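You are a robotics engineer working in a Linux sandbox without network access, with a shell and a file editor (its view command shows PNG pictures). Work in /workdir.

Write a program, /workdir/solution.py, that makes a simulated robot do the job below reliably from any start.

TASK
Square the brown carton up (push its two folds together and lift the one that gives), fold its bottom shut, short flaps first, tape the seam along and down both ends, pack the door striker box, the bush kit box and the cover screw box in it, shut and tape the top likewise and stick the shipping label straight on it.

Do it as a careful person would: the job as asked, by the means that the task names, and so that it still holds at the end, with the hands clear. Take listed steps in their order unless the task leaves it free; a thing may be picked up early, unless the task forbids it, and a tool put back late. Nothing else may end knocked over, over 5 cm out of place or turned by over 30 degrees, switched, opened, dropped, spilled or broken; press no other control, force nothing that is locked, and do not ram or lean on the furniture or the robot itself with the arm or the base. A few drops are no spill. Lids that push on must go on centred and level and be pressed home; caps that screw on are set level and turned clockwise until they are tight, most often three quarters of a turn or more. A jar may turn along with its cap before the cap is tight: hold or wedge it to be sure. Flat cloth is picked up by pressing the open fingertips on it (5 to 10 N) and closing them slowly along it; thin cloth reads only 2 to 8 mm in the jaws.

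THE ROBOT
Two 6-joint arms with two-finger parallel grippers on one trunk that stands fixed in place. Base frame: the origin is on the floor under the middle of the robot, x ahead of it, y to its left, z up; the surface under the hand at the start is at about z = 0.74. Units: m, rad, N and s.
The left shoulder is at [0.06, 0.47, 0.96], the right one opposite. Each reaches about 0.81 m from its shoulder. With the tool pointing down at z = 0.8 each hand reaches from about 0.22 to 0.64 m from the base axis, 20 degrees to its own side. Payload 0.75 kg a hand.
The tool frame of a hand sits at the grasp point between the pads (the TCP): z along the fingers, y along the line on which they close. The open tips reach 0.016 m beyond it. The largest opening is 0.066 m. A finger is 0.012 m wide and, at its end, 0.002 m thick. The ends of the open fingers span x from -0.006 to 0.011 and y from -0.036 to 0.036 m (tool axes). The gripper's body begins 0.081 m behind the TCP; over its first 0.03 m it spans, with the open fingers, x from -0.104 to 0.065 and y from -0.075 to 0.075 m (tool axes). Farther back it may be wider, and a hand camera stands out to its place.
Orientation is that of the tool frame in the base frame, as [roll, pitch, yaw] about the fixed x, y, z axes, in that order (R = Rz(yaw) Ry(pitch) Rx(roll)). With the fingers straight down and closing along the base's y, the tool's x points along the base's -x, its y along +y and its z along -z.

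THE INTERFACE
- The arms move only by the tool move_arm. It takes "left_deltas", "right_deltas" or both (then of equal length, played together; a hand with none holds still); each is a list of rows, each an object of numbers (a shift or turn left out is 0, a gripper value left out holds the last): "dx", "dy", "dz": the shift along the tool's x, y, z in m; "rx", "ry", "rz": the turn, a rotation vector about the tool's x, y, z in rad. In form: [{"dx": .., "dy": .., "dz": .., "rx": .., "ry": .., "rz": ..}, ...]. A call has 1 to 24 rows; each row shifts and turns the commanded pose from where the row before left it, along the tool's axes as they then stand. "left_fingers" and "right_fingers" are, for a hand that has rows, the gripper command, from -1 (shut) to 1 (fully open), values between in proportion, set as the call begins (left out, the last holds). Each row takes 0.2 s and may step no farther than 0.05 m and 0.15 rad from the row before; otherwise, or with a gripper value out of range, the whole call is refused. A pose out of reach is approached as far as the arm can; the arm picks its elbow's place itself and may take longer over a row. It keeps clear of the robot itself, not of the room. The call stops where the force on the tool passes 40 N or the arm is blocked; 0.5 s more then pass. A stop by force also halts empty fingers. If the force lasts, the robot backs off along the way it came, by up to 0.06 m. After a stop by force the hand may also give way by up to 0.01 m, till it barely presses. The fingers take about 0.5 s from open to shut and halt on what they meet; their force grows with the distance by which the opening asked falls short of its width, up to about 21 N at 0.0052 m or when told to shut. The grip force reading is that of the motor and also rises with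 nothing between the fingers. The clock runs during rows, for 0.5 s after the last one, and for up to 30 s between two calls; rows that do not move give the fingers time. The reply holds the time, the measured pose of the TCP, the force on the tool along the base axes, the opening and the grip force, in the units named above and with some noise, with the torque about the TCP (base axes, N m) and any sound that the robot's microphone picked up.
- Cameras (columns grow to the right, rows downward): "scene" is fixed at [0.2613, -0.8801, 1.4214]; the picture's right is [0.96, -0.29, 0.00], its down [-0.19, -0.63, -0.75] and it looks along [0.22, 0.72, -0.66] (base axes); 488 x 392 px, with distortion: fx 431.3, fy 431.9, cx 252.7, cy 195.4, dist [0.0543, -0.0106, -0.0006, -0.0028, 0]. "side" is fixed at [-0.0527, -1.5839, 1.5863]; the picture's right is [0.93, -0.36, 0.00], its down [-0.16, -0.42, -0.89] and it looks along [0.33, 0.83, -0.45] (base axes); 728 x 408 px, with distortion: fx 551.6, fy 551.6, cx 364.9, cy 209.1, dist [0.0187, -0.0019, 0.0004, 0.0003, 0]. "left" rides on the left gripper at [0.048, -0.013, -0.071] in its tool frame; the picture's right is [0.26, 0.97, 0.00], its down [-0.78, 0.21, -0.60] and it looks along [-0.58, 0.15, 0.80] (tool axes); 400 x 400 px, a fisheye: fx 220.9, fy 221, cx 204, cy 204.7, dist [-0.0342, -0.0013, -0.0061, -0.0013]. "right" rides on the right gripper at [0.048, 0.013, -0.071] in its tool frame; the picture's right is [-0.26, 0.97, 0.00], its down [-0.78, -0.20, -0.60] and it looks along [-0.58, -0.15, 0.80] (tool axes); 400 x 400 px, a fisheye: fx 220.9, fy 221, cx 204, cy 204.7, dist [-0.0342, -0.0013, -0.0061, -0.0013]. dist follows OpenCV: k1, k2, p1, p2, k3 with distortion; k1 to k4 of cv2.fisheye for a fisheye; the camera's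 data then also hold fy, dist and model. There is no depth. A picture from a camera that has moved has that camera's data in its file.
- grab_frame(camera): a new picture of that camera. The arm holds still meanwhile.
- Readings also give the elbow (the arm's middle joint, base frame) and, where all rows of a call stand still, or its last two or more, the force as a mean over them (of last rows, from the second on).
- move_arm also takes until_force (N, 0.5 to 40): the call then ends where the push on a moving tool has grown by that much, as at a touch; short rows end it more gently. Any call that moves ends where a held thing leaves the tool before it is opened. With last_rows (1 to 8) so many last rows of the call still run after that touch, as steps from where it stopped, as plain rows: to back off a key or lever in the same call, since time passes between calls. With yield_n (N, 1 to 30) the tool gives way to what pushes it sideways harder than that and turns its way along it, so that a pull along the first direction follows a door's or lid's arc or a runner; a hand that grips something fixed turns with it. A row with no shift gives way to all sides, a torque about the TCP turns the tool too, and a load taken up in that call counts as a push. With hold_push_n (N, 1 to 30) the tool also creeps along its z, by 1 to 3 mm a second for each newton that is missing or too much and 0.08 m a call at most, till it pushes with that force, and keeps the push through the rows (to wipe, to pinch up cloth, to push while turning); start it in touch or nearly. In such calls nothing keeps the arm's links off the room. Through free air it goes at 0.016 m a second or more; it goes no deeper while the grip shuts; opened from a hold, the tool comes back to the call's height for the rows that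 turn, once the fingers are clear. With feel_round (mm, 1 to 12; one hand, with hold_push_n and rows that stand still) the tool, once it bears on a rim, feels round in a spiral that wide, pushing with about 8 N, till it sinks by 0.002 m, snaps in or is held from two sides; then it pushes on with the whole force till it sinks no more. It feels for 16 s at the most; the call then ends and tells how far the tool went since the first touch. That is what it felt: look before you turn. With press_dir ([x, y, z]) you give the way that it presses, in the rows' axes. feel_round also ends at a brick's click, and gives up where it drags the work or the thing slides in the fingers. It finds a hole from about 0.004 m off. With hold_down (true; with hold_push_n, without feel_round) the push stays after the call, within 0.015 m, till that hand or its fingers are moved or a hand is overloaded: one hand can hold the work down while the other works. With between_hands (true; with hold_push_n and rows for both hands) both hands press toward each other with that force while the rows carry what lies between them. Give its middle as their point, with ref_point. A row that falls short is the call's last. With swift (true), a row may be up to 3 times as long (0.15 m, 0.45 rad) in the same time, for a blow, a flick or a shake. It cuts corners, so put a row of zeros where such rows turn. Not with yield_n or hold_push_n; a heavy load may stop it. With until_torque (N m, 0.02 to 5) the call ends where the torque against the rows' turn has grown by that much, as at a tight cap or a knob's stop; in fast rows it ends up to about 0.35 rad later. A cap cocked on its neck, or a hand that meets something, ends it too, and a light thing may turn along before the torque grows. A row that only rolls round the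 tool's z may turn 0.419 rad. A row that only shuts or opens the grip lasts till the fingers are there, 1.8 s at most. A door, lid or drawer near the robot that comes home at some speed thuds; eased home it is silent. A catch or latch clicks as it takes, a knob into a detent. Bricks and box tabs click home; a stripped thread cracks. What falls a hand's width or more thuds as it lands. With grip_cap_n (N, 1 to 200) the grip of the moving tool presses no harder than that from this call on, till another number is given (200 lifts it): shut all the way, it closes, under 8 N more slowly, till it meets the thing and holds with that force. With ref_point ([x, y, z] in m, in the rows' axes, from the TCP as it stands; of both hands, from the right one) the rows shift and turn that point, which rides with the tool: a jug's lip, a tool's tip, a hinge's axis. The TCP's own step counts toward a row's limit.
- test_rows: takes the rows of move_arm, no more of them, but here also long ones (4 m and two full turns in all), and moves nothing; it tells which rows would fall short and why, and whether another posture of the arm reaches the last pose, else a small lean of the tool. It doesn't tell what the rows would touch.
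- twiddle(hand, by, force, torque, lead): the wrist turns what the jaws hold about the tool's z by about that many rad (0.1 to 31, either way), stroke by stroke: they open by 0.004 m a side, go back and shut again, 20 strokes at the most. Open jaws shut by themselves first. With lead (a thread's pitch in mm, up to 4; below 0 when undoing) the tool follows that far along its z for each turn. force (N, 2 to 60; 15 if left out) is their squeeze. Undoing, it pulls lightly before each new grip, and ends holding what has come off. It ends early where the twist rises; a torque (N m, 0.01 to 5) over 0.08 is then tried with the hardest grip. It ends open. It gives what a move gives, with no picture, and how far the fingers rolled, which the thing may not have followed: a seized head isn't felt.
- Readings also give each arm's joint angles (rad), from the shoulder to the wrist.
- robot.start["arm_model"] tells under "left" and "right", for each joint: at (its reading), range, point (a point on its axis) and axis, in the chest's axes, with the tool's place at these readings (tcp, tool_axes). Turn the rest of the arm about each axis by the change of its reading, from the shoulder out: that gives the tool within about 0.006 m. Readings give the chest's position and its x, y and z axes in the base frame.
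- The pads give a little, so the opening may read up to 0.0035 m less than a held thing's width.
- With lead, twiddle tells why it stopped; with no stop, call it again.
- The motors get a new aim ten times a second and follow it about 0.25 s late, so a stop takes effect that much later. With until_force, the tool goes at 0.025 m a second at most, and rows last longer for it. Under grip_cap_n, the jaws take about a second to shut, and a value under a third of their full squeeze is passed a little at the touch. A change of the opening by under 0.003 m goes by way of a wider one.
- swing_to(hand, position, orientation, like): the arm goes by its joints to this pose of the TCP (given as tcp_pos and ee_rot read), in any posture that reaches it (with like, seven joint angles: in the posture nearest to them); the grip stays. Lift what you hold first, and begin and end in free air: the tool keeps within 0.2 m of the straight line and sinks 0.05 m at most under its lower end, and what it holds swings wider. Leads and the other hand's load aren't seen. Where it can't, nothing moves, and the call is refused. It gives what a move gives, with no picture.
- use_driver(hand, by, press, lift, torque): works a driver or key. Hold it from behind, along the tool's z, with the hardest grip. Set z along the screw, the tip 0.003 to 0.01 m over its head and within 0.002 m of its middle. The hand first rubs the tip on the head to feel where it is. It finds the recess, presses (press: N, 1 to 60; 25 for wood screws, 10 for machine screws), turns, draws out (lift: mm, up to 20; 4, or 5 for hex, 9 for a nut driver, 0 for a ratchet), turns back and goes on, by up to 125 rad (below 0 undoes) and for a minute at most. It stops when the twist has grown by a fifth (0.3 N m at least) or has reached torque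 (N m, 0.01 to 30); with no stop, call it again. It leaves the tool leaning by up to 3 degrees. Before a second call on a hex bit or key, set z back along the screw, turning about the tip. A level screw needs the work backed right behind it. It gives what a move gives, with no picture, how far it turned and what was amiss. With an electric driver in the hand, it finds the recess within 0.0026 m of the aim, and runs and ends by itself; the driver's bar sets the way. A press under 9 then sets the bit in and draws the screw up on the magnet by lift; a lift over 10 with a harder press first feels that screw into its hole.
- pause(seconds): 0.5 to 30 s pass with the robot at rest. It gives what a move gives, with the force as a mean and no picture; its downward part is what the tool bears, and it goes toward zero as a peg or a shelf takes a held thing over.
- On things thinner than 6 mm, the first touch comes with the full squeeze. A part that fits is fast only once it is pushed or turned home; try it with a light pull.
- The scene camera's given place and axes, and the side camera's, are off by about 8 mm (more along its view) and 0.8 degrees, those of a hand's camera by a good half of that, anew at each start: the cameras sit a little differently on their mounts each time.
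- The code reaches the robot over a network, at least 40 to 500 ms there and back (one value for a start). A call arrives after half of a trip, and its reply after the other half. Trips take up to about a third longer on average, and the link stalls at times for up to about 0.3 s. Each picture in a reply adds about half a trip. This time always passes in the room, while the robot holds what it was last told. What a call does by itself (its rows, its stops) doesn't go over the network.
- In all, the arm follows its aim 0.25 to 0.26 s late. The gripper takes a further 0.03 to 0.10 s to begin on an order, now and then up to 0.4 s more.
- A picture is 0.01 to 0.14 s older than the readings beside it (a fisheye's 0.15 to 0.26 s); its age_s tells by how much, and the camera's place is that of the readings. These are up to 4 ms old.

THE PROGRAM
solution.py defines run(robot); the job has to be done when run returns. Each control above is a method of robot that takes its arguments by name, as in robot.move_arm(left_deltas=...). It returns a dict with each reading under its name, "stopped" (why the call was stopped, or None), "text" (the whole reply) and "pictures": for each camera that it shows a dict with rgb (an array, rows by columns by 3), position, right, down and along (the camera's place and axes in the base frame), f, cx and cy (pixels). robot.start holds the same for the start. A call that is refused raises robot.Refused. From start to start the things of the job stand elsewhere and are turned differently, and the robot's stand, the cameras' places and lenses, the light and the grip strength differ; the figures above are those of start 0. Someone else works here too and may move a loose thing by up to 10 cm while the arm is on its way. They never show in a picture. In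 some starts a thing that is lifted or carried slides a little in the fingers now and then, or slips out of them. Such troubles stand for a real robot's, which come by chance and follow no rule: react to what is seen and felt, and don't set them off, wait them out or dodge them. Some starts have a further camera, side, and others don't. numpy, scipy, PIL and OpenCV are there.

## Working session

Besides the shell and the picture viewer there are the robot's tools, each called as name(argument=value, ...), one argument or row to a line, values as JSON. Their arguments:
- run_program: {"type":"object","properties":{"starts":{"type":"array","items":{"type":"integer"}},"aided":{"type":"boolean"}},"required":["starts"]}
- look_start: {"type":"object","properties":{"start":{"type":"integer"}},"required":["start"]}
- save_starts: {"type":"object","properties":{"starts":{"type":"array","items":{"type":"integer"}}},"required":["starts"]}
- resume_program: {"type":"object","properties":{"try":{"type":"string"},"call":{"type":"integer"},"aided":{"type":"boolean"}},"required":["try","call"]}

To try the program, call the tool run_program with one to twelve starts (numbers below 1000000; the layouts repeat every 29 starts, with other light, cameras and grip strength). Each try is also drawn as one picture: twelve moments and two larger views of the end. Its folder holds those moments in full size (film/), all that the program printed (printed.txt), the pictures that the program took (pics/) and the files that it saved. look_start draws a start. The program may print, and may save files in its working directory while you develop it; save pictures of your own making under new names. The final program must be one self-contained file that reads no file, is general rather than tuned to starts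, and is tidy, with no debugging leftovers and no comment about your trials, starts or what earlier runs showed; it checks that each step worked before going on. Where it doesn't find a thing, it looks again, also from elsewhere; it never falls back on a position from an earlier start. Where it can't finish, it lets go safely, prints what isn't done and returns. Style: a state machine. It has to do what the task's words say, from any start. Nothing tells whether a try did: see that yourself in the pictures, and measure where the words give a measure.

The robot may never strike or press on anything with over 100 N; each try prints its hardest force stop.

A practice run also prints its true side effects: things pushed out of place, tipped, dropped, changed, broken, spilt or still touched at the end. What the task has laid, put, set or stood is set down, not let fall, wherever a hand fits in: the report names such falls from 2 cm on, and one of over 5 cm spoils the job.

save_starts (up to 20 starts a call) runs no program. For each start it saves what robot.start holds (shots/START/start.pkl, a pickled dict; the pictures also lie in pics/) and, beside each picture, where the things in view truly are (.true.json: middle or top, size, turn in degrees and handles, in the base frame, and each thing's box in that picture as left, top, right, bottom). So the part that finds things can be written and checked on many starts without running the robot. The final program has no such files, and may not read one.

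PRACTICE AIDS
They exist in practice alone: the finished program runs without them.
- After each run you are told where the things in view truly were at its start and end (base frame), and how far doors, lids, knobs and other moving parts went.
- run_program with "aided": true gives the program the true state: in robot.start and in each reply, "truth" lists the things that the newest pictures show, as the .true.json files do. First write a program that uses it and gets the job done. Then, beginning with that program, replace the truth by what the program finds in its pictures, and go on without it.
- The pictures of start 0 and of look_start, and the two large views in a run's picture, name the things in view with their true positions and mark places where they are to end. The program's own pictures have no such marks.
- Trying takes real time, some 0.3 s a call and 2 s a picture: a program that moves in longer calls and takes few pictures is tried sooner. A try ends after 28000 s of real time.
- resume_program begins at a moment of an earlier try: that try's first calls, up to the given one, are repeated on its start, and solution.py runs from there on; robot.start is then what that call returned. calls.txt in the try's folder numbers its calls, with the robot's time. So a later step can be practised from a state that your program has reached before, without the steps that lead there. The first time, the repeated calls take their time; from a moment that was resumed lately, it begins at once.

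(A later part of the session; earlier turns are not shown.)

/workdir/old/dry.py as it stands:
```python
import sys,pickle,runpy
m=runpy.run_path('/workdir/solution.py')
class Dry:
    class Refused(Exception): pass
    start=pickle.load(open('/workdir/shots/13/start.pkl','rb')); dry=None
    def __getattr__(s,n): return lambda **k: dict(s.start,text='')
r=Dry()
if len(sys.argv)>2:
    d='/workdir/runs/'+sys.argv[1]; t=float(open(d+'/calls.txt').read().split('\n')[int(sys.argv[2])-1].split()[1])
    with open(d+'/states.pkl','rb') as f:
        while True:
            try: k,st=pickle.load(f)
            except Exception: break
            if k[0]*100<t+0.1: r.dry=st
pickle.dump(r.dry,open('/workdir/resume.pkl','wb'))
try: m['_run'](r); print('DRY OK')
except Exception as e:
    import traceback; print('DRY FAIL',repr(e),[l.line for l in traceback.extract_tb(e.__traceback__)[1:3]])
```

```bash
cd /workdir; cat src/c_cam.py src/d_room.py src/e_shapes.py
```

```text
# ---------------------------------------------------------------- cameras

class View:
    """A picture, with its lens and the place it was taken from."""

    def __init__(self, picture, hand=None, robot_shape=np.zeros((0, 4))):
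        self.rgb = np.ascontiguousarray(picture['rgb'])
        self.f = vec(picture['f'], picture.get('fy', picture['f']))
        self.c = vec(picture['cx'], picture['cy'])
        self.k = np.array(picture.get('dist', np.zeros(5)), float)
        self.fisheye = picture.get('model') == 'fisheye'
        self.hand, self.q, self.gap = hand, hand and hand.q.copy(), hand and hand.gap
        self.pose = Pose(picture['position'], axes(picture['along'], x=picture['right']))
        self.place()
        self.cover = balls(self.pose.inv, robot_shape)
        self.cover = self.cover[np.linalg.norm(self.cover[:, :3], axis=1) > self.cover[:, 3] + 0.005]

    def place(self):
        if self.hand:
            self.pose = self.hand.true_pose(self.q) @ self.hand.lens

    def stretch(self, angle):
        t, k = np.minimum(angle, 1.35) ** 2, self.k
        return 1 + t * (k[0] + t * (k[1] + t * (k[2] + t * k[3])))

    def distort(self, xy):
        k, x, y = self.k, xy[..., 0], xy[..., 1]
        r = np.minimum(x * x + y * y, 2)
        g = 1 + r * (k[0] + r * (k[1] + r * k[4]))
        return np.stack([x * g + 2 * k[2] * x * y + k[3] * (r + 2 * x * x),
                         y * g + k[2] * (r + 2 * y * y) + 2 * k[3] * x * y], -1)

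    def project(self, points):
        p = self.pose.inv(points)
        if self.fisheye:
            r = np.hypot(p[..., 0], p[..., 1]) + 1e-12
            angle = np.arctan2(r, p[..., 2])
            return p[..., :2] * (angle * self.stretch(angle) / r)[..., None] * self.f + self.c
        return self.distort(p[..., :2] / np.maximum(p[..., 2:], 1e-3)) * self.f + self.c

    def rays(self, pixels):
        seen = (np.asarray(pixels, float) - self.c) / self.f
        if self.fisheye:
            angle = r = np.linalg.norm(seen, axis=-1, keepdims=True) + 1e-12
            for _ in range(10):
                angle = r / self.stretch(angle)
            d = np.concatenate([seen * np.sin(angle) / r, np.cos(angle)], -1)
        else:
            xy = seen
            for _ in range(6):
                xy = xy + seen - self.distort(xy)
            d = np.concatenate([xy, np.ones_like(xy[..., :1])], -1)
        return d / np.linalg.norm(d, axis=-1, keepdims=True) @ self.pose.R.T

    def on_level(self, pixels, z):
        d = self.rays(pixels)
        return self.pose.p + d * (z - self.pose.p[2]) / d[..., 2:]

    def sample(self, image, points):
        uv = self.project(points).astype(np.float32)
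        return cv2.remap(image, uv[..., 0], uv[..., 1], cv2.INTER_LINEAR)

    def shows(self, points):
        """Which of the points are in the picture, with no part of the robot before them."""
        pixels, p = self.project(points), self.pose.inv(points)
        inside = (pixels > 5).all(1) & (pixels < vec(*self.rgb.shape[1::-1]) - 6).all(1)
        depth = np.linalg.norm(p, axis=1, keepdims=True)
        nearest = np.clip(p / depth @ self.cover[:, :3].T, 0, depth)[..., None] * (p / depth)[:, None]
        free = np.linalg.norm(nearest - self.cover[:, :3], axis=2) > self.cover[:, 3] * 1.1
        return inside & (p[:, 2] > 0.45 * depth[:, 0]) & free.all(1)


# ---------------------------------------------------------------- keeping clear

PALM = np.array([(-0.002, y, -0.084, 0.022) for y in (-0.056, -0.028, 0, 0.028, 0.056)] + [
    (-0.013, 0, -0.113, 0.03), (-0.095, 0, -0.114, 0.032), (0.05, 0, -0.079, 0.024), (0, 0, -0.15, 0.036)])
FINGER = np.array([(0.0025, 0.002, 0.008, 0.008), (0.003, 0.008, -0.015, 0.014), (0.003, 0.016, -0.045, 0.024)])


def balls(frame, shape):
    """A shape, given as rows of (x, y, z, radius), moved into a frame."""
    return np.c_[frame(shape[:, :3]), shape[:, 3]]


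def rod(a, b, radius, count):
    return np.c_[np.linspace(a, b, count), np.full(count, radius)]


def arm_shape(arm, q, gap=OPEN, held=np.zeros((0, 4))):
    elbow, wrist, _, tool = arm.chain(q + arm.zeros)
    finger = FINGER + (0, gap / 2, 0, 0)
    hand = balls(tool, np.vstack([PALM, finger, finger * (1, -1, 1, 1), held]))
    return balls(arm.foot, np.vstack([rod(arm.shoulder, elbow, 0.05, 7), rod(elbow, wrist, 0.042, 8), hand]))


def between(a, b):
    """The clear distance between two shapes."""
    return float((np.linalg.norm(a[:, None, :3] - b[:, :3], axis=2) - a[:, None, 3] - b[:, 3]).min())


class Block:
    """An upright box: its frame lies in the middle of its underside."""

    def __init__(self, frame, size):
        self.frame, self.half = frame, np.array(size) / 2
        self.inward = (frame + Z * self.half[2]).inv

    def distance(self, shape):
        out = np.abs(self.inward(shape[:, :3])) - self.half
        return float((np.linalg.norm(np.maximum(out, 0), axis=1) + np.minimum(out.max(1), 0) - shape[:, 3]).min())

    def footprint(self):
        xs, ys = np.meshgrid(*(np.linspace(-h, h, int(h / 0.01) + 2) for h in self.half[:2]))
        return balls(self.frame, np.c_[xs.ravel(), ys.ravel(), np.tile((0.015, 0), (xs.size, 1))])


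class Room(dict):
    """What is in the way: lists of blocks, by name."""

    def distance(self, shape, but=()):
        return min((b.distance(shape) for name, blocks in self.items() if name not in but for b in blocks), default=1.0)

    def space(self, block, but=()):
        """How far a block that stands on the bench is from the things round it."""
        return self.distance(block.footprint(), ('bench', *but))


FURNITURE = {'bench': [Block(Pose((0.62, 0, 0)), (0.8, 3, BENCH))],
             'walls': [Block(Pose((-0.3, 0, 0)), (0.24, 3, 2)), Block(Pose((1.1, 0, 0)), (0.24, 3, 2))],
             'stand': [Block(Pose((-0.02, 0, 0.76)), (0.43, 1.24, 0.072))]
             + [Block(Pose((0.04, y, 0.83)), (0.2, 0.16, 0.15)) for y in (-0.47, 0.47)]}
UPPER, FORE, PAST_ELBOW, PAST_WRIST, TO_PALM = slice(0, 7), slice(7, 13), slice(7, None), slice(15, None), slice(7, 24)


class Mover(Body):
    """A body that finds its way past the things in the room and past itself."""

    def __init__(self, robot):
        super().__init__(robot)
        self.room, self.margin = Room(FURNITURE), 0.04
        self.dice = np.random.default_rng(0)
        self.rest = {hand: vec(-0.5, -0.65, 2.0, 0, 1.5, 0) for hand in self.hands.values()}

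    def other(self, hand):
        return self.left if hand is self.right else self.right

    def shape(self, hand, q=None, gap=None):
        return arm_shape(hand, hand.goal if q is None else q, hand.gap if gap is None else gap, hand.held)

    def clearance(self, hand, q, others=None, touching=(), gap=None):
        """How far an arm is from the room, itself and the shape `others`; its fingers may touch some things."""
        shape = self.shape(hand, q, gap)
        gaps = [self.room.distance(shape[PAST_ELBOW], touching), between(shape[PAST_WRIST], shape[UPPER]) + 0.02,
                between(shape[PAST_WRIST], shape[FORE]) + 0.045]
        gaps += [block.distance(shape[TO_PALM]) + 0.015 for name in touching for block in self.room.get(name, [])]
        return min(gaps + ([] if others is None else [between(shape, others)]))

    def entry(self, hand, poses, touching=(), gap=None, least=0.003):
        """The best posture in which to begin a path, and its cost: infinite if the path cannot be followed."""
        best = None, np.inf
        for first in hand.solutions(poses[0]) if max(map(hand.stretch, poses)) < 1.02 else []:
            track, lean = hand.rehearse(first, poses, hand.bears_at) or (None, 0)
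            if track is not None:
                room = min(self.clearance(hand, q, None, touching, gap) for q in [*track[::2], track[-1]])
                cost = 0.1 * np.abs(first - hand.goal).sum() + 0.2 * np.abs(np.diff(track, axis=0)).sum() + 30 * lean \
                    + 200 * max(0, 0.015 - room) + 3 * max(0, 0.3 - np.abs(track[:, 4]).min())
                if room > least and cost < best[1]:
                    best = first, cost
        return best

    def route(self, hand, goal, others):
        """Postures that lead to the goal through free air, or None."""
        ends = [(q, self.clearance(hand, q, others) - 0.002) for q in (hand.goal, goal)]

        def free(q):
            need = min(self.margin, *(room + 0.02 * np.abs(q - end)[:5].max() for end, room in ends))
            return self.clearance(hand, q, others) > need

        for attempt in range(400 if ends[1][1] > -0.02 else 0):
            wild = min(attempt / 60, 1)
            shares = np.sort(self.dice.uniform(-0.3, 1.3, min(attempt, 1 + attempt % 2))).clip(0, 1)
            vias = [hand.goal + (goal - hand.goal) * s - np.eye(6)[1] * self.dice.uniform(0.1, 0.3 + wild)
                    + self.dice.normal(size=6) * vec(0.5, 0, 0.4, 0.5, 0.5, 0.5) * wild for s in shares]
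            way = [hand.goal, *(np.clip(q, JOINT_MIN + 0.1, JOINT_MAX - 0.1) for q in vias), goal]
            if all(map(free, way[1:-1])) and all(map(free, self.dice.permutation(self.steps(hand, way, 0.5)))):
                return way
        return None

    def steps(self, hand, way, pace=1.0):
        """A way by the joints, cut into steps of a row each."""
        found = []
        for a, b in zip(way, way[1:]):
            poses = [hand.read_pose(q) for q in np.linspace(a, b, 7)]
            need = max(max(d / 0.045, turn / 0.14) for d, turn in (p.apart(o) for p, o in zip(poses, poses[1:])))
            found += list(np.linspace(a, b, int(max(6 * need, np.abs(b - a).max() / 0.2) / pace) + 2)[1:])
        return found

    def swing(self, hand, q, splits=2):
        hand.trim = np.zeros(6)
        before = hand.goal, hand.trail
        pose = hand.command(q)
        try:
            reply = self.robot.swing_to(hand=hand.side, position=pose.p.tolist(), like=np.insert(q, 2, 0).tolist(),
                                        orientation=Rotation.from_matrix(pose.R).as_euler('xyz').tolist())
        except self.robot.Refused:
            hand.goal, hand.trail = before
            if splits:
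                return self.swing(hand, (hand.goal + q) / 2, splits - 1) and self.swing(hand, q, splits - 1)
            return self.play({hand: [(step,) for step in self.steps(hand, [hand.goal, q], 0.5)]})
        hand.told = pose
        self.take(reply, [hand])
        return not reply['stopped']

    def run_way(self, hand, way):
        bends = np.array(way)[:, 4]
        if (bends > 0.3).all() or (bends < -0.3).all():
            hand.trim = np.zeros(6)
            went = self.play({hand: [(step,) for step in self.steps(hand, way, 0.6 if len(hand.held) else 1)]})
        else:
            went = all(self.swing(hand, q) for q in way[1:])
        if not went or np.abs(hand.q - way[-1]).max() > 0.25:
            hand.goal = hand.q.copy()
            raise Trouble(f'the {hand.side} arm was stopped on its way')

    def travel(self, goals):
        """Brings hands to postures through free air; a hand that is in the way goes to rest."""
        goals, rested = dict(goals), False
        while goals:
            for hand in list(goals):
                way = self.route(hand, goals[hand], self.shape(self.other(hand)))
                if way:
                    if np.abs(goals.pop(hand) - hand.goal).max() > 1e-3:
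                        self.run_way(hand, way)
                    break
            else:
                other = self.other(hand)
                way = None if rested or other.busy else self.route(other, self.rest[other], self.shape(hand))
                if not way:
                    raise Trouble(f'the {hand.side} arm finds no free way')
                self.run_way(other, way)
                rested = True

    def entries(self, paths, touching=()):
        goals = {hand: self.entry(hand, poses, touching, least=-0.02)[0] for hand, poses in paths.items()}
        if any(q is None for q in goals.values()):
            raise Trouble('the work is out of reach')
        return goals

    def enter(self, paths, touching=(), gaps=None):
        """Brings hands to where their paths begin, in postures from which they can follow them."""
        if gaps:
            self.grip(gaps)
        self.travel(self.entries(paths, touching))


# ---------------------------------------------------------------- what the things look like

HALF_LONG, HALF_WIDE, CARD, FLAP = 0.11, 0.075, 0.0034, 0.075
LONG_HINGE, SHORT_HINGE = 0.051, 0.0475
FLAT = 2 * DEG
UPRIGHT, BOTTOM_UP = LONG_HINGE + CARD / 2, LONG_HINGE + FLAP       # how high the carton's middle stands
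FLAT_CARTON, CARTON, GUN = 'flat carton', 'carton', 'tape gun'
BOXES = {'cover screw box': ('green', vec(0.06, 0.04, 0.03)), 'bush kit box': ('red', vec(0.07, 0.048, 0.036)),
         'door striker box': ('blue', vec(0.11, 0.052, 0.042))}
LABEL, FEEDER, FEEDER_SET = vec(0.1, 0.064, 0), vec(0.118, 0.12, 0.075), 0.033
HUB, ROLLER, GUN_HEIGHT = vec(0.036, 0.009, 0), vec(0.141, -0.051, 0.001), 0.029


def sheet(middle, a, b):
    return np.asarray(middle, float) + np.array([a + b, b - a, -a - b, a - b])


def disc(middle, radius):
    return np.array([middle + rz(a) @ X * radius for a in np.arange(24) * 15 * DEG])


def cuboid(frame, size):
    """The faces of a box; its frame lies in the middle of its underside."""
    half = np.diag(size) / 2
    return [frame(sheet(half[2] + s * half[i], half[i - 1], half[i - 2])) for i in range(3) for s in (1, -1)]


def carton_faces(frame, opening, upper=(0, 0, 0, 0), lower=(0, 0, 0, 0)):
    """Both sides of each panel. The frame is in the middle, y along the long walls and z through the flaps;
    these are listed in the order +x, +y, -x, -y."""
    along, across = Y * HALF_LONG, vec(np.sin(opening), np.cos(opening), 0) * HALF_WIDE
    faces = []
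    for i, (middle, half) in enumerate([(across, along), (along, -across), (-across, -along), (-along, across)]):
        run, hinge = unit(half), SHORT_HINGE if i % 2 else LONG_HINGE
        out = vec(run[1], -run[0], 0)
        faces += [sheet(middle + out * t, half, Z * hinge) for t in (0, CARD)]
        for up, a in ((Z, upper[i]), (-Z, lower[i])):
            reach, side = (up * np.cos(a) - out * np.sin(a)) * FLAP / 2, (out * np.cos(a) + up * np.sin(a)) * CARD / 2
            centre = middle + out * CARD / 2 + up * hinge + reach
            faces += [sheet(centre + s * side, half - run * 0.003, reach) for s in (1, -1)]
    return list(frame(np.array(faces)))


def lying_frame(place, opening):
    """The frame of a carton that lies on its front wall, whose middle is at `place`."""
    middle = vec(np.cos(opening), 0, np.sin(opening)) * HALF_WIDE + Z * CARD
    return place @ Pose(middle, axes(Y, x=Z))


def flat_faces(place, opening=FLAT):
    return carton_faces(lying_frame(place, opening), opening)


def label_faces(place):
    return [place(sheet(Z * FEEDER[2], X * LABEL[0] / 2, Y * LABEL[1] / 2))]


def leaflet_faces(place):
    return [place(sheet((0.075, 0, 0.132), vec(0.075, 0, 0.132), Y * 0.21))]


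def gun_faces(gun):
    """The red parts of the tape gun: its hub and its handle."""
    return [gun(disc(HUB + Z * 0.025, 0.037))] + cuboid(gun @ Pose((-0.0885, -0.018, -0.015)), (0.125, 0.02, 0.03))


def lying_gun_faces(place):
    return gun_faces(place + Z * GUN_HEIGHT)


def bulk(name, place, height=0.18):
    """The room that a thing takes up."""
    parts = {FLAT_CARTON: [(HALF_WIDE, 0, (0.37, 0.252, 0.012))], CARTON: [(0, 0, (0.157, 0.227, height))],
             GUN: [(-0.09, -0.018, (0.125, 0.024, 0.046)), (0.028, 0.009, (0.12, 0.1, 0.058)), (0.11, -0.035, (0.09, 0.06, 0.058))],
             'label': [(FEEDER_SET, 0, FEEDER), (-0.035, 0, (0.03, LABEL[1], FEEDER[2]))],
             'leaflet': [(0.095 + 0.018 * k, 0, (0.19 - 0.036 * k, 0.42, 0.067 * (k + 1))) for k in range(4)]}
    return [Block(place @ Pose((x, y, 0)), size) for x, y, size in parts[name]]
```

```bash
cd /workdir; cat src/f_see.py src/g_look.py
```

```text
# ---------------------------------------------------------------- finding and measuring

TINTS = {'brown': (1, 0, -1), 'red': (1, -1.3, 0.3), 'green': (-0.7, 1, -0.3), 'blue': (-0.7, -0.3, 1),
         'white': (0, 0.3, 0.7)}
SEARCH_MIN, SEARCH_MAX = vec(0.2, -0.85), vec(0.95, 0.5)


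def tint(view, colour):
    """A picture that is the brighter the more a pixel has of the colour."""
    return cv2.GaussianBlur(view.rgb.astype(np.float32) @ np.float32(TINTS[colour]), (0, 0), 0.7)


def level_grid(low, high, step, z):
    xs, ys = np.meshgrid(np.arange(low[0], high[0], step), np.arange(low[1], high[1], step))
    return np.dstack([xs, ys, np.full_like(xs, z)])


def colour_mask(view, colour):
    rgb = cv2.GaussianBlur(view.rgb.astype(np.float32), (0, 0), 0.7) + 10
    seen = view.sample(rgb, level_grid((0.27, -0.7), (0.75, 0.4), 0.01, BENCH)).reshape(-1, 3)
    grey = seen[(seen.min(1) > 65) & (seen.max(1) < 1.3 * seen.min(1))]
    r, g, b = np.log(rgb / (np.median(grey, 0) if len(grey) > 50 else 150)).transpose(2, 0, 1)
    masks = {'brown': (r - b > 0.3) & (r - b < 1.0) & (r - g > 0.1) & (r - g < 0.45) & (g - b > 0.12) & (r > -0.6),
             'red': (r - g > 0.45) & (g - b < 0.4 * (r - g)),
             'green': (g - r > 0.17) & (g - b > 0.1),
             'blue': (b - r > 0.35) & (b - g > 0.14),
             'white': (r > 0.18) & (b > 0)}
    return masks[colour].astype(np.uint8)


def blobs(view, mask, z, least, most):
    """The patches of a mask that lie over the bench and cover a fitting area: (middle, filled patch)."""
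    for contour in cv2.findContours(mask, cv2.RETR_EXTERNAL, cv2.CHAIN_APPROX_SIMPLE)[0]:
        hull = cv2.convexHull(contour)[:, 0]
        if len(hull) < 3 or view.rays(hull)[:, 2].max() > -0.1:
            continue
        ground = view.on_level(hull, z)
        middle = (ground.min(0) + ground.max(0)) / 2
        if least < cv2.contourArea(np.float32(ground[:, :2])) < most \
                and (middle[:2] > SEARCH_MIN).all() and (middle[:2] < SEARCH_MAX).all():
            yield middle, cv2.fillConvexPoly(np.zeros_like(mask), hull, 1)


def match(view, mask, faces_at, near, span, yaws, step, rim):
    """Where on the bench, within `span` of `near`, a shape best covers a mask: (score up to 1, place)."""
    level = np.vstack(faces_at(on_bench(0, 0, 0)))[:, 2].mean()
    lens, shadows = view.pose.p, []
    for yaw in yaws:
        faces = faces_at(on_bench(near[0], near[1], yaw))
        shadows.append([(lens + (f - lens) * (level - lens[2]) / (f[:, 2:] - lens[2]))[:, :2] - near[:2] for f in faces])
    half = int((max(np.abs(np.vstack(s)).max() for s in shadows) + rim) / step) + 1
    low = near[:2] - span
    ground = view.sample(mask.astype(np.float32), level_grid(low - half * step, near[:2] + span + half * step, step, level))
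    best = -1.0, None
    for yaw, shadow in zip(yaws, shadows):
        inside = np.zeros((2 * half + 1, 2 * half + 1), np.float32)
        for face in shadow:
            cv2.fillConvexPoly(inside, np.int32((face / step + half) * 16), 1, shift=4)
        around = cv2.dilate(inside, np.ones((2 * int(rim / step) + 1,) * 2)) - inside
        scores = cv2.matchTemplate(ground, inside / inside.sum() - 0.6 * around / around.sum(), cv2.TM_CCORR)
        _, score, _, cell = cv2.minMaxLoc(scores)
        if score > best[0]:
            best = score, on_bench(*(low + vec(*cell) * step), yaw)
    return best


def outline(view, faces):
    """Points on the outline of a shape that the robot does not hide: weights of its corners, and outward normals."""
    corners, weights, runs = np.vstack(faces), [], []
    canvas = np.zeros((view.rgb.shape[0] * 4, view.rgb.shape[1] * 4), np.uint8)
    spacing, pick, first = norm(np.ptp(corners, axis=0)) / 45, np.eye(len(corners)), 0
    for face in faces:
        border = []
        for k in range(len(face)):
            a, b = first + k, first + (k + 1) % len(face)
            count = int(norm(corners[b] - corners[a]) / spacing) + 1
            shares = (np.arange(count)[:, None] + 0.5) / count
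            weights.append(pick[a] * (1 - shares) + pick[b] * shares)
            runs.append(np.tile(corners[b] - corners[a], (count, 1)))
            border += [corners[a], weights[-1] @ corners]
        first += len(face)
        cv2.fillPoly(canvas, [np.int32(np.clip(view.project(np.vstack(border)), -2000, 2000) * 64)], 1, shift=4)
    weights = np.vstack(weights)
    points = weights @ corners
    pixels = view.project(points)
    run = view.project(points + np.vstack(runs) * 0.01) - pixels
    normals = run[:, ::-1] * (1, -1) / (np.linalg.norm(run, axis=1, keepdims=True) + 1e-9)
    behind, ahead = (cv2.remap(canvas, np.float32((pixels + s * 0.5 * normals) * 4)[None], None, cv2.INTER_NEAREST)[0]
                     for s in (-1, 1))
    keep = (behind != ahead) & view.shows(points)
    return weights[keep], (normals * (1.0 * behind - ahead)[:, None])[keep]


def edges(image, pixels, normals, reach):
    """How far along each normal the picture falls off most steeply, and whether it does so clearly."""
    steps = np.arange(-reach - 1, reach + 1.1, 0.25)
    profiles = cv2.remap(image, np.float32(pixels[:, None] + normals[:, None] * steps[:, None]), None,
                         cv2.INTER_LINEAR, borderMode=cv2.BORDER_REPLICATE)
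    fall = profiles[:, :-8] - profiles[:, 8:]
    best = (fall * (1 - 0.3 * (steps[4:-4] / reach) ** 2)).argmax(1)
    return steps[best + 4], fall[np.arange(len(best)), best] > 6


class Fit:
    """Lays the outline of `build(values)` on the edges in some views. `spread` is how far the guess may be off;
    `shares` tells for each view how much of the outline was met, `doubt` how well each value is known."""

    def __init__(self, views, colour, build, guess, spread, reaches=(24, 12, 6, 3, 3)):
        guess, spread = np.array(guess, float), np.array(spread, float)
        images = [tint(view, colour) for view in views]
        x = np.zeros(len(guess))
        for reach in reaches:
            faces, found = build(guess + x * spread), []
            for view, image in zip(views, images):
                weights, normals = outline(view, faces)
                pixels = view.project(weights @ np.vstack(faces))
                off, clear = edges(image, pixels, normals, reach) if len(pixels) else (pixels[:, 0], np.zeros(0, bool))
                found.append((weights[clear], normals[clear], ((pixels * normals).sum(1) + off)[clear], len(clear)))

            def misses(x):
                corners = np.vstack(build(guess + x * spread))
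                return [(view.project(w @ corners) * n).sum(1) - at for view, (w, n, at, _) in zip(views, found)]

            miss = np.concatenate(misses(x))
            slope = np.stack([np.concatenate(misses(x + d)) - miss for d in np.eye(len(x)) * 1e-3], 1) * 1e3
            step = np.zeros(len(x))
            for scale in np.geomspace(reach, max(reach / 8, 0.6), 15):
                trust = slope.T / (1 + ((miss + slope @ step) / scale) ** 2) ** 2 / (3 * scale) ** 2
                knowledge = trust @ slope + np.eye(len(x))
                step = -np.linalg.solve(knowledge, trust @ miss + x)
            x = x + step
        met, self.counts = np.array([(np.abs(m) < 1.2).sum() for m in misses(x)]), np.array([f[3] for f in found])
        self.values, self.doubt = guess + x * spread, np.sqrt(np.diag(np.linalg.inv(knowledge))) * spread
        self.shares, self.share = met / np.maximum(self.counts, 1), met.sum() / max(self.counts.sum(), 20)


def flat_values(place):
    return vec(place.p[0], place.p[1], place.yaw)


def fit_place(views, colour, faces_at, place, reaches=(24, 12, 6, 3, 3)):
    lift = Z * (place.p[2] - BENCH)
    fit = Fit(views, colour, lambda v: faces_at(on_bench(*v) + lift), flat_values(place), (0.03, 0.03, 0.3), reaches)
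    return fit, on_bench(*fit.values) + lift


def turns(first, last, step):
    return np.arange(first, last, step) * DEG


def best_of(matches, least):
    score, place = max(matches, key=lambda m: m[0], default=(0, None))
    return place if score > least else None


def spot_flat(view):
    middle, span = (SEARCH_MIN + SEARCH_MAX) / 2, (SEARCH_MAX - SEARCH_MIN) / 2
    return best_of([match(view, colour_mask(view, 'brown'), flat_faces, middle, span, turns(0, 180, 3), 0.005, 0.02)], 0.5)


def right_way_round(views, place):
    """The flat carton fits its outline both ways round; the dark slots between its upper flaps tell which it is."""
    def slots(place):
        darkness = 0.0
        for view in views:
            for v in (-0.11, -0.095, -0.08, -0.065, 0.065, 0.08, 0.095, 0.11):
                line = place(np.linspace((0.028, v, 0.011), (0.052, v, 0.011), 25))
                if view.shows(line).all():
                    red = view.sample(view.rgb, line[None])[0, :, 0]
                    darkness += 1 - red.min() / (np.median(red) + 1)
        return darkness

    return max((place, place @ Pose(X * 2 * HALF_WIDE, rz(np.pi))), key=slots)


def spot_box(view, colour, size, avoid):
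    top, found = size[0] * size[1], []
    mask = cv2.morphologyEx(colour_mask(view, colour), cv2.MORPH_CLOSE, np.ones((5, 5)))
    for middle, patch in blobs(view, mask, BENCH + size[2] / 2, 0.15 * top, 4.5 * top):
        if all(block.distance(np.r_[middle, 0.025][None]) > 0 for block in avoid):
            found.append(match(view, patch, lambda p: cuboid(p, size), middle, 0.04, turns(0, 180, 7.5), 0.002, 0.01))
    return best_of(found, 0.2)


def spot_gun(view):
    mask = colour_mask(view, 'red')
    return best_of([match(view, mask, lying_gun_faces, middle, 0.1, turns(0, 360, 5), 0.003, 0.012)
                    for middle, _ in blobs(view, mask, BENCH + 0.05, 0.002, 0.02)], 0.35)


def spot_label(view):
    """The label's place has its x toward the feeder, whose dark top shows round it."""
    white = cv2.morphologyEx(colour_mask(view, 'white'), cv2.MORPH_CLOSE, np.ones((5, 5)))
    light, found = view.rgb.max(2), []
    border = np.array([(x, y, FEEDER[2]) for x in (-0.01, 0.02, 0.05, 0.07) for y in (-0.048, 0.048)] + [(0.068, 0, FEEDER[2])])
    for middle, patch in blobs(view, white, BENCH + FEEDER[2], 0.003, 0.012):
        score, place = match(view, patch, label_faces, middle, 0.03, turns(-88, 90, 4), 0.002, 0.008)
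        found.append((score - view.sample(light, place(border)[None]).mean() / light[patch > 0].mean(), place))
    return best_of(found, 0.15)


def spot_leaflet(view):
    white = cv2.morphologyEx(colour_mask(view, 'white'), cv2.MORPH_OPEN, np.ones((3, 3)))
    found = []
    for near, patch in blobs(view, white, BENCH + 0.13, 0.04, 0.5):
        for span in (0.25, 0.05):
            score, place = match(view, patch, leaflet_faces, near, span, turns(-60, 61, 4), 0.006, 0.03)
            near = place.p
        found.append((score, place))
    return best_of(found, 0.3)


ARM_SPREAD = vec(10, 10, 10, 40, 40, 40, 6, 6, 4, 8, 8, 4, 4, 4, 8, 8) * 1e-3


def calibrate(views, place, reaches):
    """Fits the errors of the arms that took the views, and the place of the flat carton that they show."""
    hands = list(dict.fromkeys(view.hand for view in views))

    def build(values):
        for hand, errors in zip(hands, values[3:].reshape(-1, 16)):
            hand.set_errors(errors)
        for view in views:
            view.place()
        return flat_faces(on_bench(*values[:3]))

    fit = Fit(views, 'brown', build, np.r_[flat_values(place), np.zeros(16 * len(hands))],
              np.r_[0.02, 0.02, 0.03, np.tile(ARM_SPREAD, len(hands))], reaches)
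    return fit, on_bench(*fit.values[:3])


def mounting(view, place):
    """Where a fixed camera truly is, from the flat carton at a known place."""
    given = view.pose

    def build(values):
        view.pose = Pose(given.p + values[:3], rot(values[3:]) @ given.R)
        return flat_faces(place)

    fit = Fit([view], 'brown', build, np.zeros(6), [0.01] * 3 + [0.015] * 3, (20, 8, 3, 3))
    return view.pose if fit.share > 0.5 else given


def most_telling(arm, postures, count):
    """The postures whose pictures pin down an arm's errors best."""
    probes = [Arm(arm.side) for _ in ARM_SPREAD]
    for probe, errors in zip(probes, np.diag(ARM_SPREAD)):
        probe.set_errors(errors)
    plain, gains = Arm(arm.side), []
    for q in postures:
        moves = [(plain.true_pose(q) @ plain.lens).inv @ probe.true_pose(q) @ probe.lens for probe in probes]
        slope = np.array([np.r_[move.p / 0.001, rotvec(move.R) / 0.003] for move in moves])
        gains.append(slope @ slope.T)
    gains, known, chosen = np.array(gains), np.eye(16), []
    for _ in range(count):
        best = np.linalg.slogdet(known + gains)[1].argmax()
        known = known + gains[best]
        gains[best] = 0
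        chosen.append(postures[best])
    return chosen


LOOKS = {FLAT_CARTON: ('brown', flat_faces), GUN: ('red', lying_gun_faces), 'label': ('white', label_faces)}


class Lookout(Mover):
    """A body that looks for the things of the job and keeps track of where they are."""

    def __init__(self, robot):
        super().__init__(robot)
        self.fixed = [camera for camera in ('scene', 'side') if camera in robot.start['pictures']]
        self.mounts, self.places = {}, {}
        self.sizes = {name: size for name, (_, size) in BOXES.items()}
        self.middle, self.opening, self.flaps = None, FLAT, np.zeros(4)

    def note(self, name, place):
        """Records where a thing stands; with None, that it is in the hands."""
        self.places[name] = place
        if place is None:
            self.room[name] = []
        else:
            self.room[name] = [Block(place, self.sizes[name])] if name in BOXES else bulk(name, place, self.height)

    @property
    def height(self):
        return 0 if self.middle is None else self.middle + LONG_HINGE + CARD / 2 + FLAP * max(np.cos(self.flaps).max(), 0)

    def picture(self, camera):
        if camera in HANDS:
            self.wait(0.5)
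        robot_shape = np.vstack([self.shape(hand, hand.q) for hand in self.hands.values()])
        view = View(self.robot.grab_frame(camera=camera)['pictures'][camera], self.hands.get(camera), robot_shape)
        view.pose = self.mounts.get(camera, view.pose)
        return view

    def viewpoints(self, hand, target, distance, slope, but=()):
        """Postures from which a hand's camera sees a point, the handiest first."""
        home, options = np.arctan2(*(target - hand.shoulder)[1::-1]) / DEG, []
        free_sight = axes(vec(-0.22, -0.06 * hand.sign, 0.97), x=X).T
        for side, rise, roll, far in product((0, -30, 30, -60, 60), (0, -15, 15, -30, 30), (0, -45, 45, -100, 100), (1, 1.3)):
            sight = aim(home + side, slope + rise, roll)
            lens = target - sight[:, 2] * distance * far
            for q in hand.solutions(put(hand.lens.p, lens, sight @ free_sight)) if slope + rise >= 25 else []:
                options.append((abs(side) / 50 + abs(rise) / 12 + 3 * far + 0.5 * np.abs(q - hand.goal).sum(), q, lens))
        for _, q, lens in sorted(options, key=lambda option: option[0]):
            others = self.shape(self.other(hand)) if self.other(hand).busy else None
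            if abs(q[4]) > 0.35 and self.clearance(hand, q, others) > self.margin + 0.01 \
                    and self.room.distance(rod(lens, target, 0, 12)[:-2], ('bench', *but)) > 0.005:
                yield q

    def look(self, hand, target, distance, slope, but=()):
        q = next(self.viewpoints(hand, target, distance, slope, but), None)
        if q is not None:
            self.travel({hand: q})
        return self.picture(hand.side)

    def nearest_hand(self, point):
        return min(self.hands.values(), key=lambda hand: norm(point - hand.shoulder) + hand.busy)

    def stand_back(self):
        self.travel({hand: q for hand, q in self.rest.items() if not hand.busy})

    def sweep(self):
        """Pictures of the bench from one place after the other."""
        self.stand_back()
        yield from map(self.picture, self.fixed)
        for y, x in product((0.0, 0.25, -0.25, -0.55), (0.35, 0.58)):
            target = vec(x, y, BENCH)
            yield self.look(self.nearest_hand(target), target, 0.33, 55, but=self.room)

    def search(self, name, spot, first=()):
        """Finds a thing, looking again and from elsewhere if need be."""
        for view in chain(first, self.sweep()):
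            place = spot(view)
            if place is not None:
                self.note(name, place)
                return place
        raise Trouble(f'the {name} is nowhere to be seen')

    def choose_rest(self, view):
        """Rest postures that hide least of the bench from a fixed camera."""
        bench = level_grid((0.27, -0.65), (0.7, 0.4), 0.04, BENCH).reshape(-1, 3)

        def seen(hand, q):
            view.cover = balls(view.pose.inv, self.shape(hand, q))
            return view.shows(bench).mean() + 0.02 * q[0]

        for hand, rest in self.rest.items():
            self.rest[hand] = max((np.r_[a, rest[1:]] for a in (0.4, 0, -0.4, -0.8, -1.2)), key=lambda q: seen(hand, q))

    def spotter(self, name):
        if name in BOXES:
            return lambda view: spot_box(view, *BOXES[name], self.room.get(GUN, []))
        return {FLAT_CARTON: spot_flat, GUN: spot_gun, 'label': spot_label, 'leaflet': spot_leaflet}[name]

    def measure(self, name, views):
        """Fits a thing in close views, at its known place or else where it is spotted; True if it is there."""
        for guess in chain([self.places[name]], map(self.spotter(name), views)):
            if guess is None:
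                continue
            if name in BOXES:
                colour, upright = BOXES[name]
                fits = [(*fit_place(views, colour, lambda p: cuboid(p, size), guess), size) for size in (upright, upright[[0, 2, 1]])]
                fit, place, size = fits[int(fits[1][0].share > fits[0][0].share + 0.15)]
            else:
                fit, place = fit_place(views, *LOOKS[name], guess)
            if fit.share > 0.6 and fit.doubt[:2].max() < 0.004:
                if name in BOXES:
                    self.sizes[name] = size
                self.note(name, right_way_round(views, place) if name == FLAT_CARTON and guess is not self.places[name] else place)
                return True
        return False

    def sight(self, name):
        """Goes and measures where a thing lies."""
        for _ in range(3):
            if self.places.get(name) is not None:
                flat = name == FLAT_CARTON
                target = self.places[name](HALF_WIDE * flat, 0, FEEDER[2] if name == 'label' else 0.02)
                hands = self.hands.values() if flat else [self.nearest_hand(target)]
                distance = {FLAT_CARTON: 0.33, GUN: 0.27}.get(name, 0.2)
                if self.measure(name, [self.look(hand, target, distance, 60, but=[name]) for hand in hands]):
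                    return self.places[name]
            self.search(name, self.spotter(name))
        raise Trouble(f'the {name} cannot be measured')

    def learn_arms(self):
        """Finds the errors of both arms from pictures of the flat carton."""
        place, views = self.places[FLAT_CARTON], []
        for hand in self.hands.values():
            target = place(HALF_WIDE, 0, 0) - Y * hand.sign * 0.04
            postures = most_telling(hand, list(self.viewpoints(hand, target, 0.28, 65, but=[FLAT_CARTON])), 7)
            while postures:
                postures.sort(key=lambda q: -np.abs(q - hand.goal).sum())
                self.travel({hand: postures.pop()})
                views.append(self.picture(hand.side))
            self.travel({hand: self.rest[hand]})
        fit, place = calibrate(views, place, (45, 25, 12, 6, 3))
        fit, place = calibrate(views, right_way_round(views, place), (45, 25, 12, 6, 3, 3))
        if np.sort(fit.shares)[1] < 0.7:
            for hand in self.hands.values():
                hand.set_errors(np.zeros(16))
            raise Trouble('the pictures of the flat carton do not agree')
        self.note(FLAT_CARTON, place)

    def measure_carton(self, views, loose):
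        """Fits the standing carton: its place, how square it is and, within `loose`, its upper flaps."""
        def faces(place, opening=self.opening, flaps=self.flaps):
            lower = np.full(4, 0 if self.middle > UPRIGHT else np.pi / 2)
            return carton_faces(place + Z * self.middle, opening, flaps, lower)

        known = self.places[CARTON]
        spotted = (match(v, colour_mask(v, 'brown'), faces, known.p, 0.16, known.yaw + turns(-60, 61, 6), 0.005, 0.02)[1]
                   for v in views[::-1])
        for guess in chain([known], spotted):
            fit = Fit(views, 'brown', lambda v: faces(on_bench(*v[:3]), v[3], v[4:]),
                      np.r_[flat_values(guess), self.opening, self.flaps], [0.03, 0.03, 0.2, 0.15] + [loose] * 4,
                      (24, 12, 6, 3, 3))
            if fit.share > 0.6:
                self.opening, self.flaps = fit.values[3], fit.values[4:]
                self.note(CARTON, on_bench(*fit.values[:3]))
                return True
        return False

    def sight_carton(self, flaps, loose=0.05):
        """Goes and measures the standing carton, whose upper flaps should be at about these angles."""
        for _ in range(2):
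            self.flaps = np.array(flaps) * DEG
            self.note(CARTON, self.places[CARTON])
            target = self.places[CARTON](0, 0, self.height / 2)
            views = [self.look(hand, target, 0.33, 45, but=[CARTON]) for hand in self.hands.values() if not hand.busy]
            if self.measure_carton(views + [self.picture('scene')], loose):
                return self.places[CARTON]
        raise Trouble('the carton does not stand as it should')
```

```bash
cd /workdir; cat src/h_poses.py; cat dry.py
```

```text
# ---------------------------------------------------------------- where the hands go

STATION = on_bench(0.375, -0.09, 30 * DEG)      # where both arms reach all of the seam
OUTER_LONG, MID_WIDE, FLOOR = HALF_LONG + CARD, HALF_WIDE + CARD / 2, 2 * CARD
SQUARING = ((2, 22), (6, 22), (10, 20), (15, 18), (22, 15), (30, 12), (45, 8), (60, 5), (72, 4))    # degrees, N
GUN_GRIP = Pose((-0.054, -0.018, -0.009), aim(180, 90))
GUN_BALLS = np.vstack([rod((-0.14, -0.018, 0), (-0.04, -0.018, 0), 0.018, 5), rod((0.036, 0.03, 0), (0.13, -0.04, 0), 0.029, 5)])
FAR_WALL_TILT = -64


def own_end(hand, frame):
    """A carton's frame, turned so that y points to this hand's end."""
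    return frame @ Pose(R=rz(0 if hand.side == LEFT else np.pi))


def end_corner(dip):
    """The edge of the fingertips that leads when the hand dips."""
    return TIP + X * (-0.006 if dip > 0 else 0.011)


def fold_hold(hand, frame, opening, slant, force=0.0, out=0.0):
    """Shut fingers in the crease of one fold; `slant` is their angle to the long walls, in degrees."""
    corner = Y * HALF_LONG + vec(np.sin(opening * DEG), np.cos(opening * DEG), 0) * HALF_WIDE
    outward = unit(corner) * hand.sign
    R = axes(vec(-np.sin(slant * DEG), -hand.sign * np.cos(slant * DEG), 0), x=Z)
    pose = frame @ put(TIP + X * 0.0025, corner * hand.sign + outward * (0.002 + out), R)
    return pose.pushing(-force * frame.R @ outward)


def lying_hold(hand, place, opening, force=0.0, out=0.0):
    slant = 54 - 0.1 * opening if hand.side == LEFT else 68 - 0.55 * opening
    return fold_hold(hand, lying_frame(place, opening * DEG), opening, slant, force, out)


def standing_hold(hand, place, opening, force=0.0, out=0.0):
    """The carton stands bottom up; the line between the held folds keeps its direction as it opens."""
    def slope(a):
        return np.arctan2(HALF_WIDE * np.sin(a * DEG), HALF_LONG + HALF_WIDE * np.cos(a * DEG))

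    turn = slope(90) - slope(opening)
    frame = place @ Pose(Z * BOTTOM_UP, rz(turn) @ rx(np.pi))
    return fold_hold(hand, frame, opening, (15 if hand.side == LEFT else 0) - hand.sign * turn / DEG, force, out)


def standing_up(hand, flat, place):
    opening, force = SQUARING[-1]
    first = lying_frame(flat, opening * DEG)
    over, last = Pose(place(0, 0, 0.22), first.R), place @ Pose(Z * 0.2, rx(np.pi))
    lying, slant = lying_hold(hand, flat, opening, force), 20 if hand.side == LEFT else 10
    return [lying + Z * 0.1] + [fold_hold(hand, over.toward(last, s), 85, slant, force) for s in np.linspace(0, 1, 7)] \
        + [standing_hold(hand, place, 90, force)]


def clamp(hand, frame, force=0.0, out=0.0, dip=25):
    """Open fingers against a short wall; the frame is in the carton's middle."""
    s, edge = -hand.sign, end_corner(dip)
    pose = frame @ put(edge, (0, s * (OUTER_LONG + out), -edge[0]), aim(-90 * s, dip))
    return pose.pushing(-s * force * frame.R @ Y)


def clamped_way(hand, frames, force):
    """Comes down, clamps the carton, takes it through (frame, dip) pairs and leaves it."""
    (first, dip), (last, last_dip) = frames[0], frames[-1]
    return [clamp(hand, first, 0, 0.05, dip) + Z * 0.04, clamp(hand, first, 0, 0.02, dip), clamp(hand, first, 0, 0, dip),
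            *(clamp(hand, frame, force, 0, d) for frame, d in frames), clamp(hand, last, 0, 0, last_dip),
            clamp(hand, last, 0, 0.025, last_dip), clamp(hand, last, 0, 0.06, last_dip) + Z * 0.05]


def turning_over(hand, start, end, height):
    low, high = BOTTOM_UP - 0.012, UPRIGHT + 0.012
    turning = [(end @ Pose(Z * height, ry(-a * DEG)), np.interp(a, (0, 150, 180), (25, -25, -45))) for a in range(0, 181, 15)]
    setting = [(end @ Pose(Z * z, ry(np.pi)), -48) for z in (high + 0.01, high)]
    return clamped_way(hand, [(start + Z * low, 25), (start + Z * (low + 0.02), 25), *turning, *setting], 6)


def shifting(hand, start, end, middle, force):
    frames = [start.toward(end, s) + Z * (middle + 0.018) for s in np.linspace(0, 1, 5)]
    return clamped_way(hand, [(frame, 30) for frame in (frames[0] - Z * 0.008, *frames, frames[-1] - Z * 0.008)], force)


def short_flap(hand, top, angle, off=0.0):
    """Shut fingers on the outside of the short flap at this hand's end."""
    hinge = Pose((0, HALF_LONG, -0.005), rx(angle * DEG))
    dip = np.interp(angle, (0, 90, 135), (25, 48, 62))
    return own_end(hand, top) @ put(TIP, hinge(0, 0.007 + off, 0.06), aim(-90, dip, -45 * hand.sign))


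def pinch(hand, top, angle, out=0.0):
    """Fingers on the end of a long flap: the far one for the left hand, the near one for the right."""
    hinge = own_end(hand, top) @ Pose((MID_WIDE, 0, -0.002), ry(-angle * DEG))
    return hinge @ put(TIP, (0, 0.085 + out, 0.058), aim(-90, 15))


def pinching(hand, top):
    return [pinch(hand, top, 0, 0.07) + Z * 0.02, pinch(hand, top, 0, 0.045), *(pinch(hand, top, a) for a in (0, 40, 80))]


def wedge(top, z):
    """Open fingers between the edges of the short flaps, to keep them down."""
    return top @ put(TIP, (-0.028, 0, z), aim(180, 96))


def seam_hold(top, angle, off=0.0, force=0.0):
    """One open finger of the left hand on the far flap; when that is shut, the other is on the near flap."""
    hinge = Pose((MID_WIDE, 0.07, -0.002), ry(-angle * DEG))
    pose = top @ put(TIP + Y * 0.034, hinge(0.002 + 0.005 * angle / 90 + off, 0, 0.044), aim(-90, 50))
    return pose.pushing(-force * top.R @ hinge.R @ X)


def side_hold(top):
    return top @ put(TIP, (0.055, 0.03, 0.001), aim(-150, 45))


def gun_on_seam(top, y, z, tilt):
    """The gun with its roller over the seam; `tilt` leans its nose from straight down toward +y."""
    return top @ put(ROLLER, (0, y, z), rx(tilt * DEG) @ axes(-X, x=-Z))


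def tipped(lying, angle):
    """The gun on its way from lying on its side to standing on its roll."""
    R = lying.R @ ry(angle * DEG / 4) @ rx(-angle * DEG)
    rim = HUB - Z * 0.024 + 0.053 * unit(vec(np.sin(angle * DEG / 4), np.sin(angle * DEG) + 1e-6, 0))
    gun = put(rim, lying(rim), R)
    feet = np.array([rim, (-0.04, 0.022, -GUN_HEIGHT), (0.05, 0.04, -GUN_HEIGHT), (0.15, -0.05, -GUN_HEIGHT)])
    return gun + Z * (BENCH - gun(feet)[:, 2].min())


def box_grip(size, way, dip, shift, skew=0):
    return Pose(R=rz(way * DEG)) @ put(TIP, (shift, 0, size[2] - 0.016), aim(skew, dip))


def packing_grips(size):
    """Grips with which the hand and its cameras fit between the upright flaps."""
    return [box_grip(size, way, 65, max(size[0] / 2 - 0.028, 0.005)) for way in (0, 180)]


def fetching_grips(size):
    return [box_grip(size, way, dip, (0.02 - size[0] / 2) * (dip < 50), skew)
            for way in (0, 180) for dip in (80, 60, 45, 30) for skew in (0, -15, 15)]


def slot(carton, size, grip, y):
    """Where the hand lets a box go. At the ends it leans inward, to stay clear of the short flaps."""
    tilt, forward = np.sign(y) * 20 * DEG, Pose(R=rz(0 if grip.R[0, 2] > 0 else np.pi)) @ grip
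    lift = FLOOR + size[1] / 2 * abs(np.sin(tilt)) + 0.002
    return carton @ Pose((0.034 - forward(TIP)[0], y, lift), rx(tilt)) @ forward
# kinematic dry run of the whole job on layouts: python3 dry.py 0 1 2 ... (-v)
exec(open('/workdir/src/lab.py').read())
import traceback
class Fake:
    class Refused(Exception): pass
GUNFIX={0:(0.484,-0.57),5:(0.484,-0.55),17:(0.484,-0.42),19:(0.484,-0.46),23:(0.484,-0.5),27:(0.484,-0.616),15:(0.43,-0.555)}
class Dry(Job):
    def __init__(s,n):
        r=Fake(); r.start=pickle.load(open(f'/workdir/shots/{n}/start.pkl','rb')); super().__init__(r); s.n=n; s.notes=[]; s.rows=0; s.state=''
        T=TR[n]; P=lambda t,o=0: on_bench(*t['centre'][:2],(t['yaw']+o)*DEG); v=shot(n)
        s.true={k:P(T[k]) for k in BOXES}; s.true.update({FLAT_CARTON:P(T['brown carton']),'label':P(T['shipping label'],90),'leaflet':spot_leaflet(v) or on_bench(0.78,-0.2,0)})
        s.true[GUN]=on_bench(*GUNFIX[n],10*DEG) if n in GUNFIX else spot_gun(v)
        for h in s.both: h.set_errors(np.random.default_rng(n).normal(size=16)*ARM_SPREAD*0.8)
    def warn(s,t):
        t=s.state[:12]+':'+t
        if t not in s.notes: s.notes.append(t)
    def tracks(s,paths,speed):
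        tr=super().tracks(paths,speed)
        for h,p in paths.items():
            p=p[-1] if isinstance(p,list) else p; lean=h.true_pose(tr[h][-1][0]).apart(p)[1]/DEG
            if lean>6: s.warn('%s lean%d'%(h.side[0],lean//3*3))
        return tr
    def play(s,tracks,grips=None,**o):
        for h,g in (grips or {}).items(): h.gap=g if g>0 else s.expect
        n=len(next(iter(tracks.values()))); s.rows+=n+3
        for i in range(n):
            for h,t in tracks.items(): h.command(*t[i]); h.q=h.goal.copy()
            if i%2==0:
                for h in tracks:
                    sh=s.shape(h)[PAST_ELBOW]
                    for k in ('stand','walls','label','leaflet',GUN):
                        if not(k==GUN and 'gun' in s.state or k=='label' and 'label' in s.state) and any(b.distance(sh)<-0.002 for b in s.room.get(k,[])): s.warn(h.side[0]+' hits '+k)
                if between(s.shape(s.left),s.shape(s.right))<-0.005: s.warn('arms')
        return True
    def swing(s,h,q,splits=2): h.command(q); h.q=q.copy(); s.rows+=12; return True
    def wait(s,t): s.rows+=t*5
    def settle(s,*h): pass
    def picture(s,c): s.rows+=4; s.pics+=1; return types.SimpleNamespace()
    pics=0; expect=0
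    def search(s,name,spot,first=()): s.note(name,s.true[name])
    def measure(s,name,views): s.expect=s.sizes[name][1] if name in BOXES else 0.02 if name==GUN else 0; return True
    def measure_carton(s,v,l): s.expect=0; return True
    def learn_arms(s):
        global calibrate
        calibrate=lambda v,p,r:(types.SimpleNamespace(shares=np.ones(9)),p); super().learn_arms()
    def pick(s,h,name,g):
        if s.state=='make_room':
            s.notes.append('park-'+h.side[0]+name[0])
            if sum(n[:4]=='park' for n in s.notes)>7: raise Exception('endless parking')
        return super().pick(h,name,g)
    def slide(s,w): s.notes.append('slide%d'%len(w)); super().slide(w)
    def step(s,state): s.state=state.__name__; return state()
mounting=lambda v,p:None; right_way_round=lambda v,p:p
def one(n):
    t=time.time(); j=Dry(n); e='OK'
    try: j.run()
    except Exception as x: e='FAIL %s %r %s'%(j.state,x,[l.line[:70] for l in traceback.extract_tb(x.__traceback__) if 'i_job' in l.filename][-1:])
    return '%d %s %s t%d p%d cpu%d'%(n,e,', '.join(j.notes),j.rows/5,j.pics,time.time()-t)
if __name__=='__main__':
    from multiprocessing import Pool
    for l in Pool(2).imap(one,[int(a) for a in sys.argv[1:]] or range(29)): print(l,flush=True)
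```

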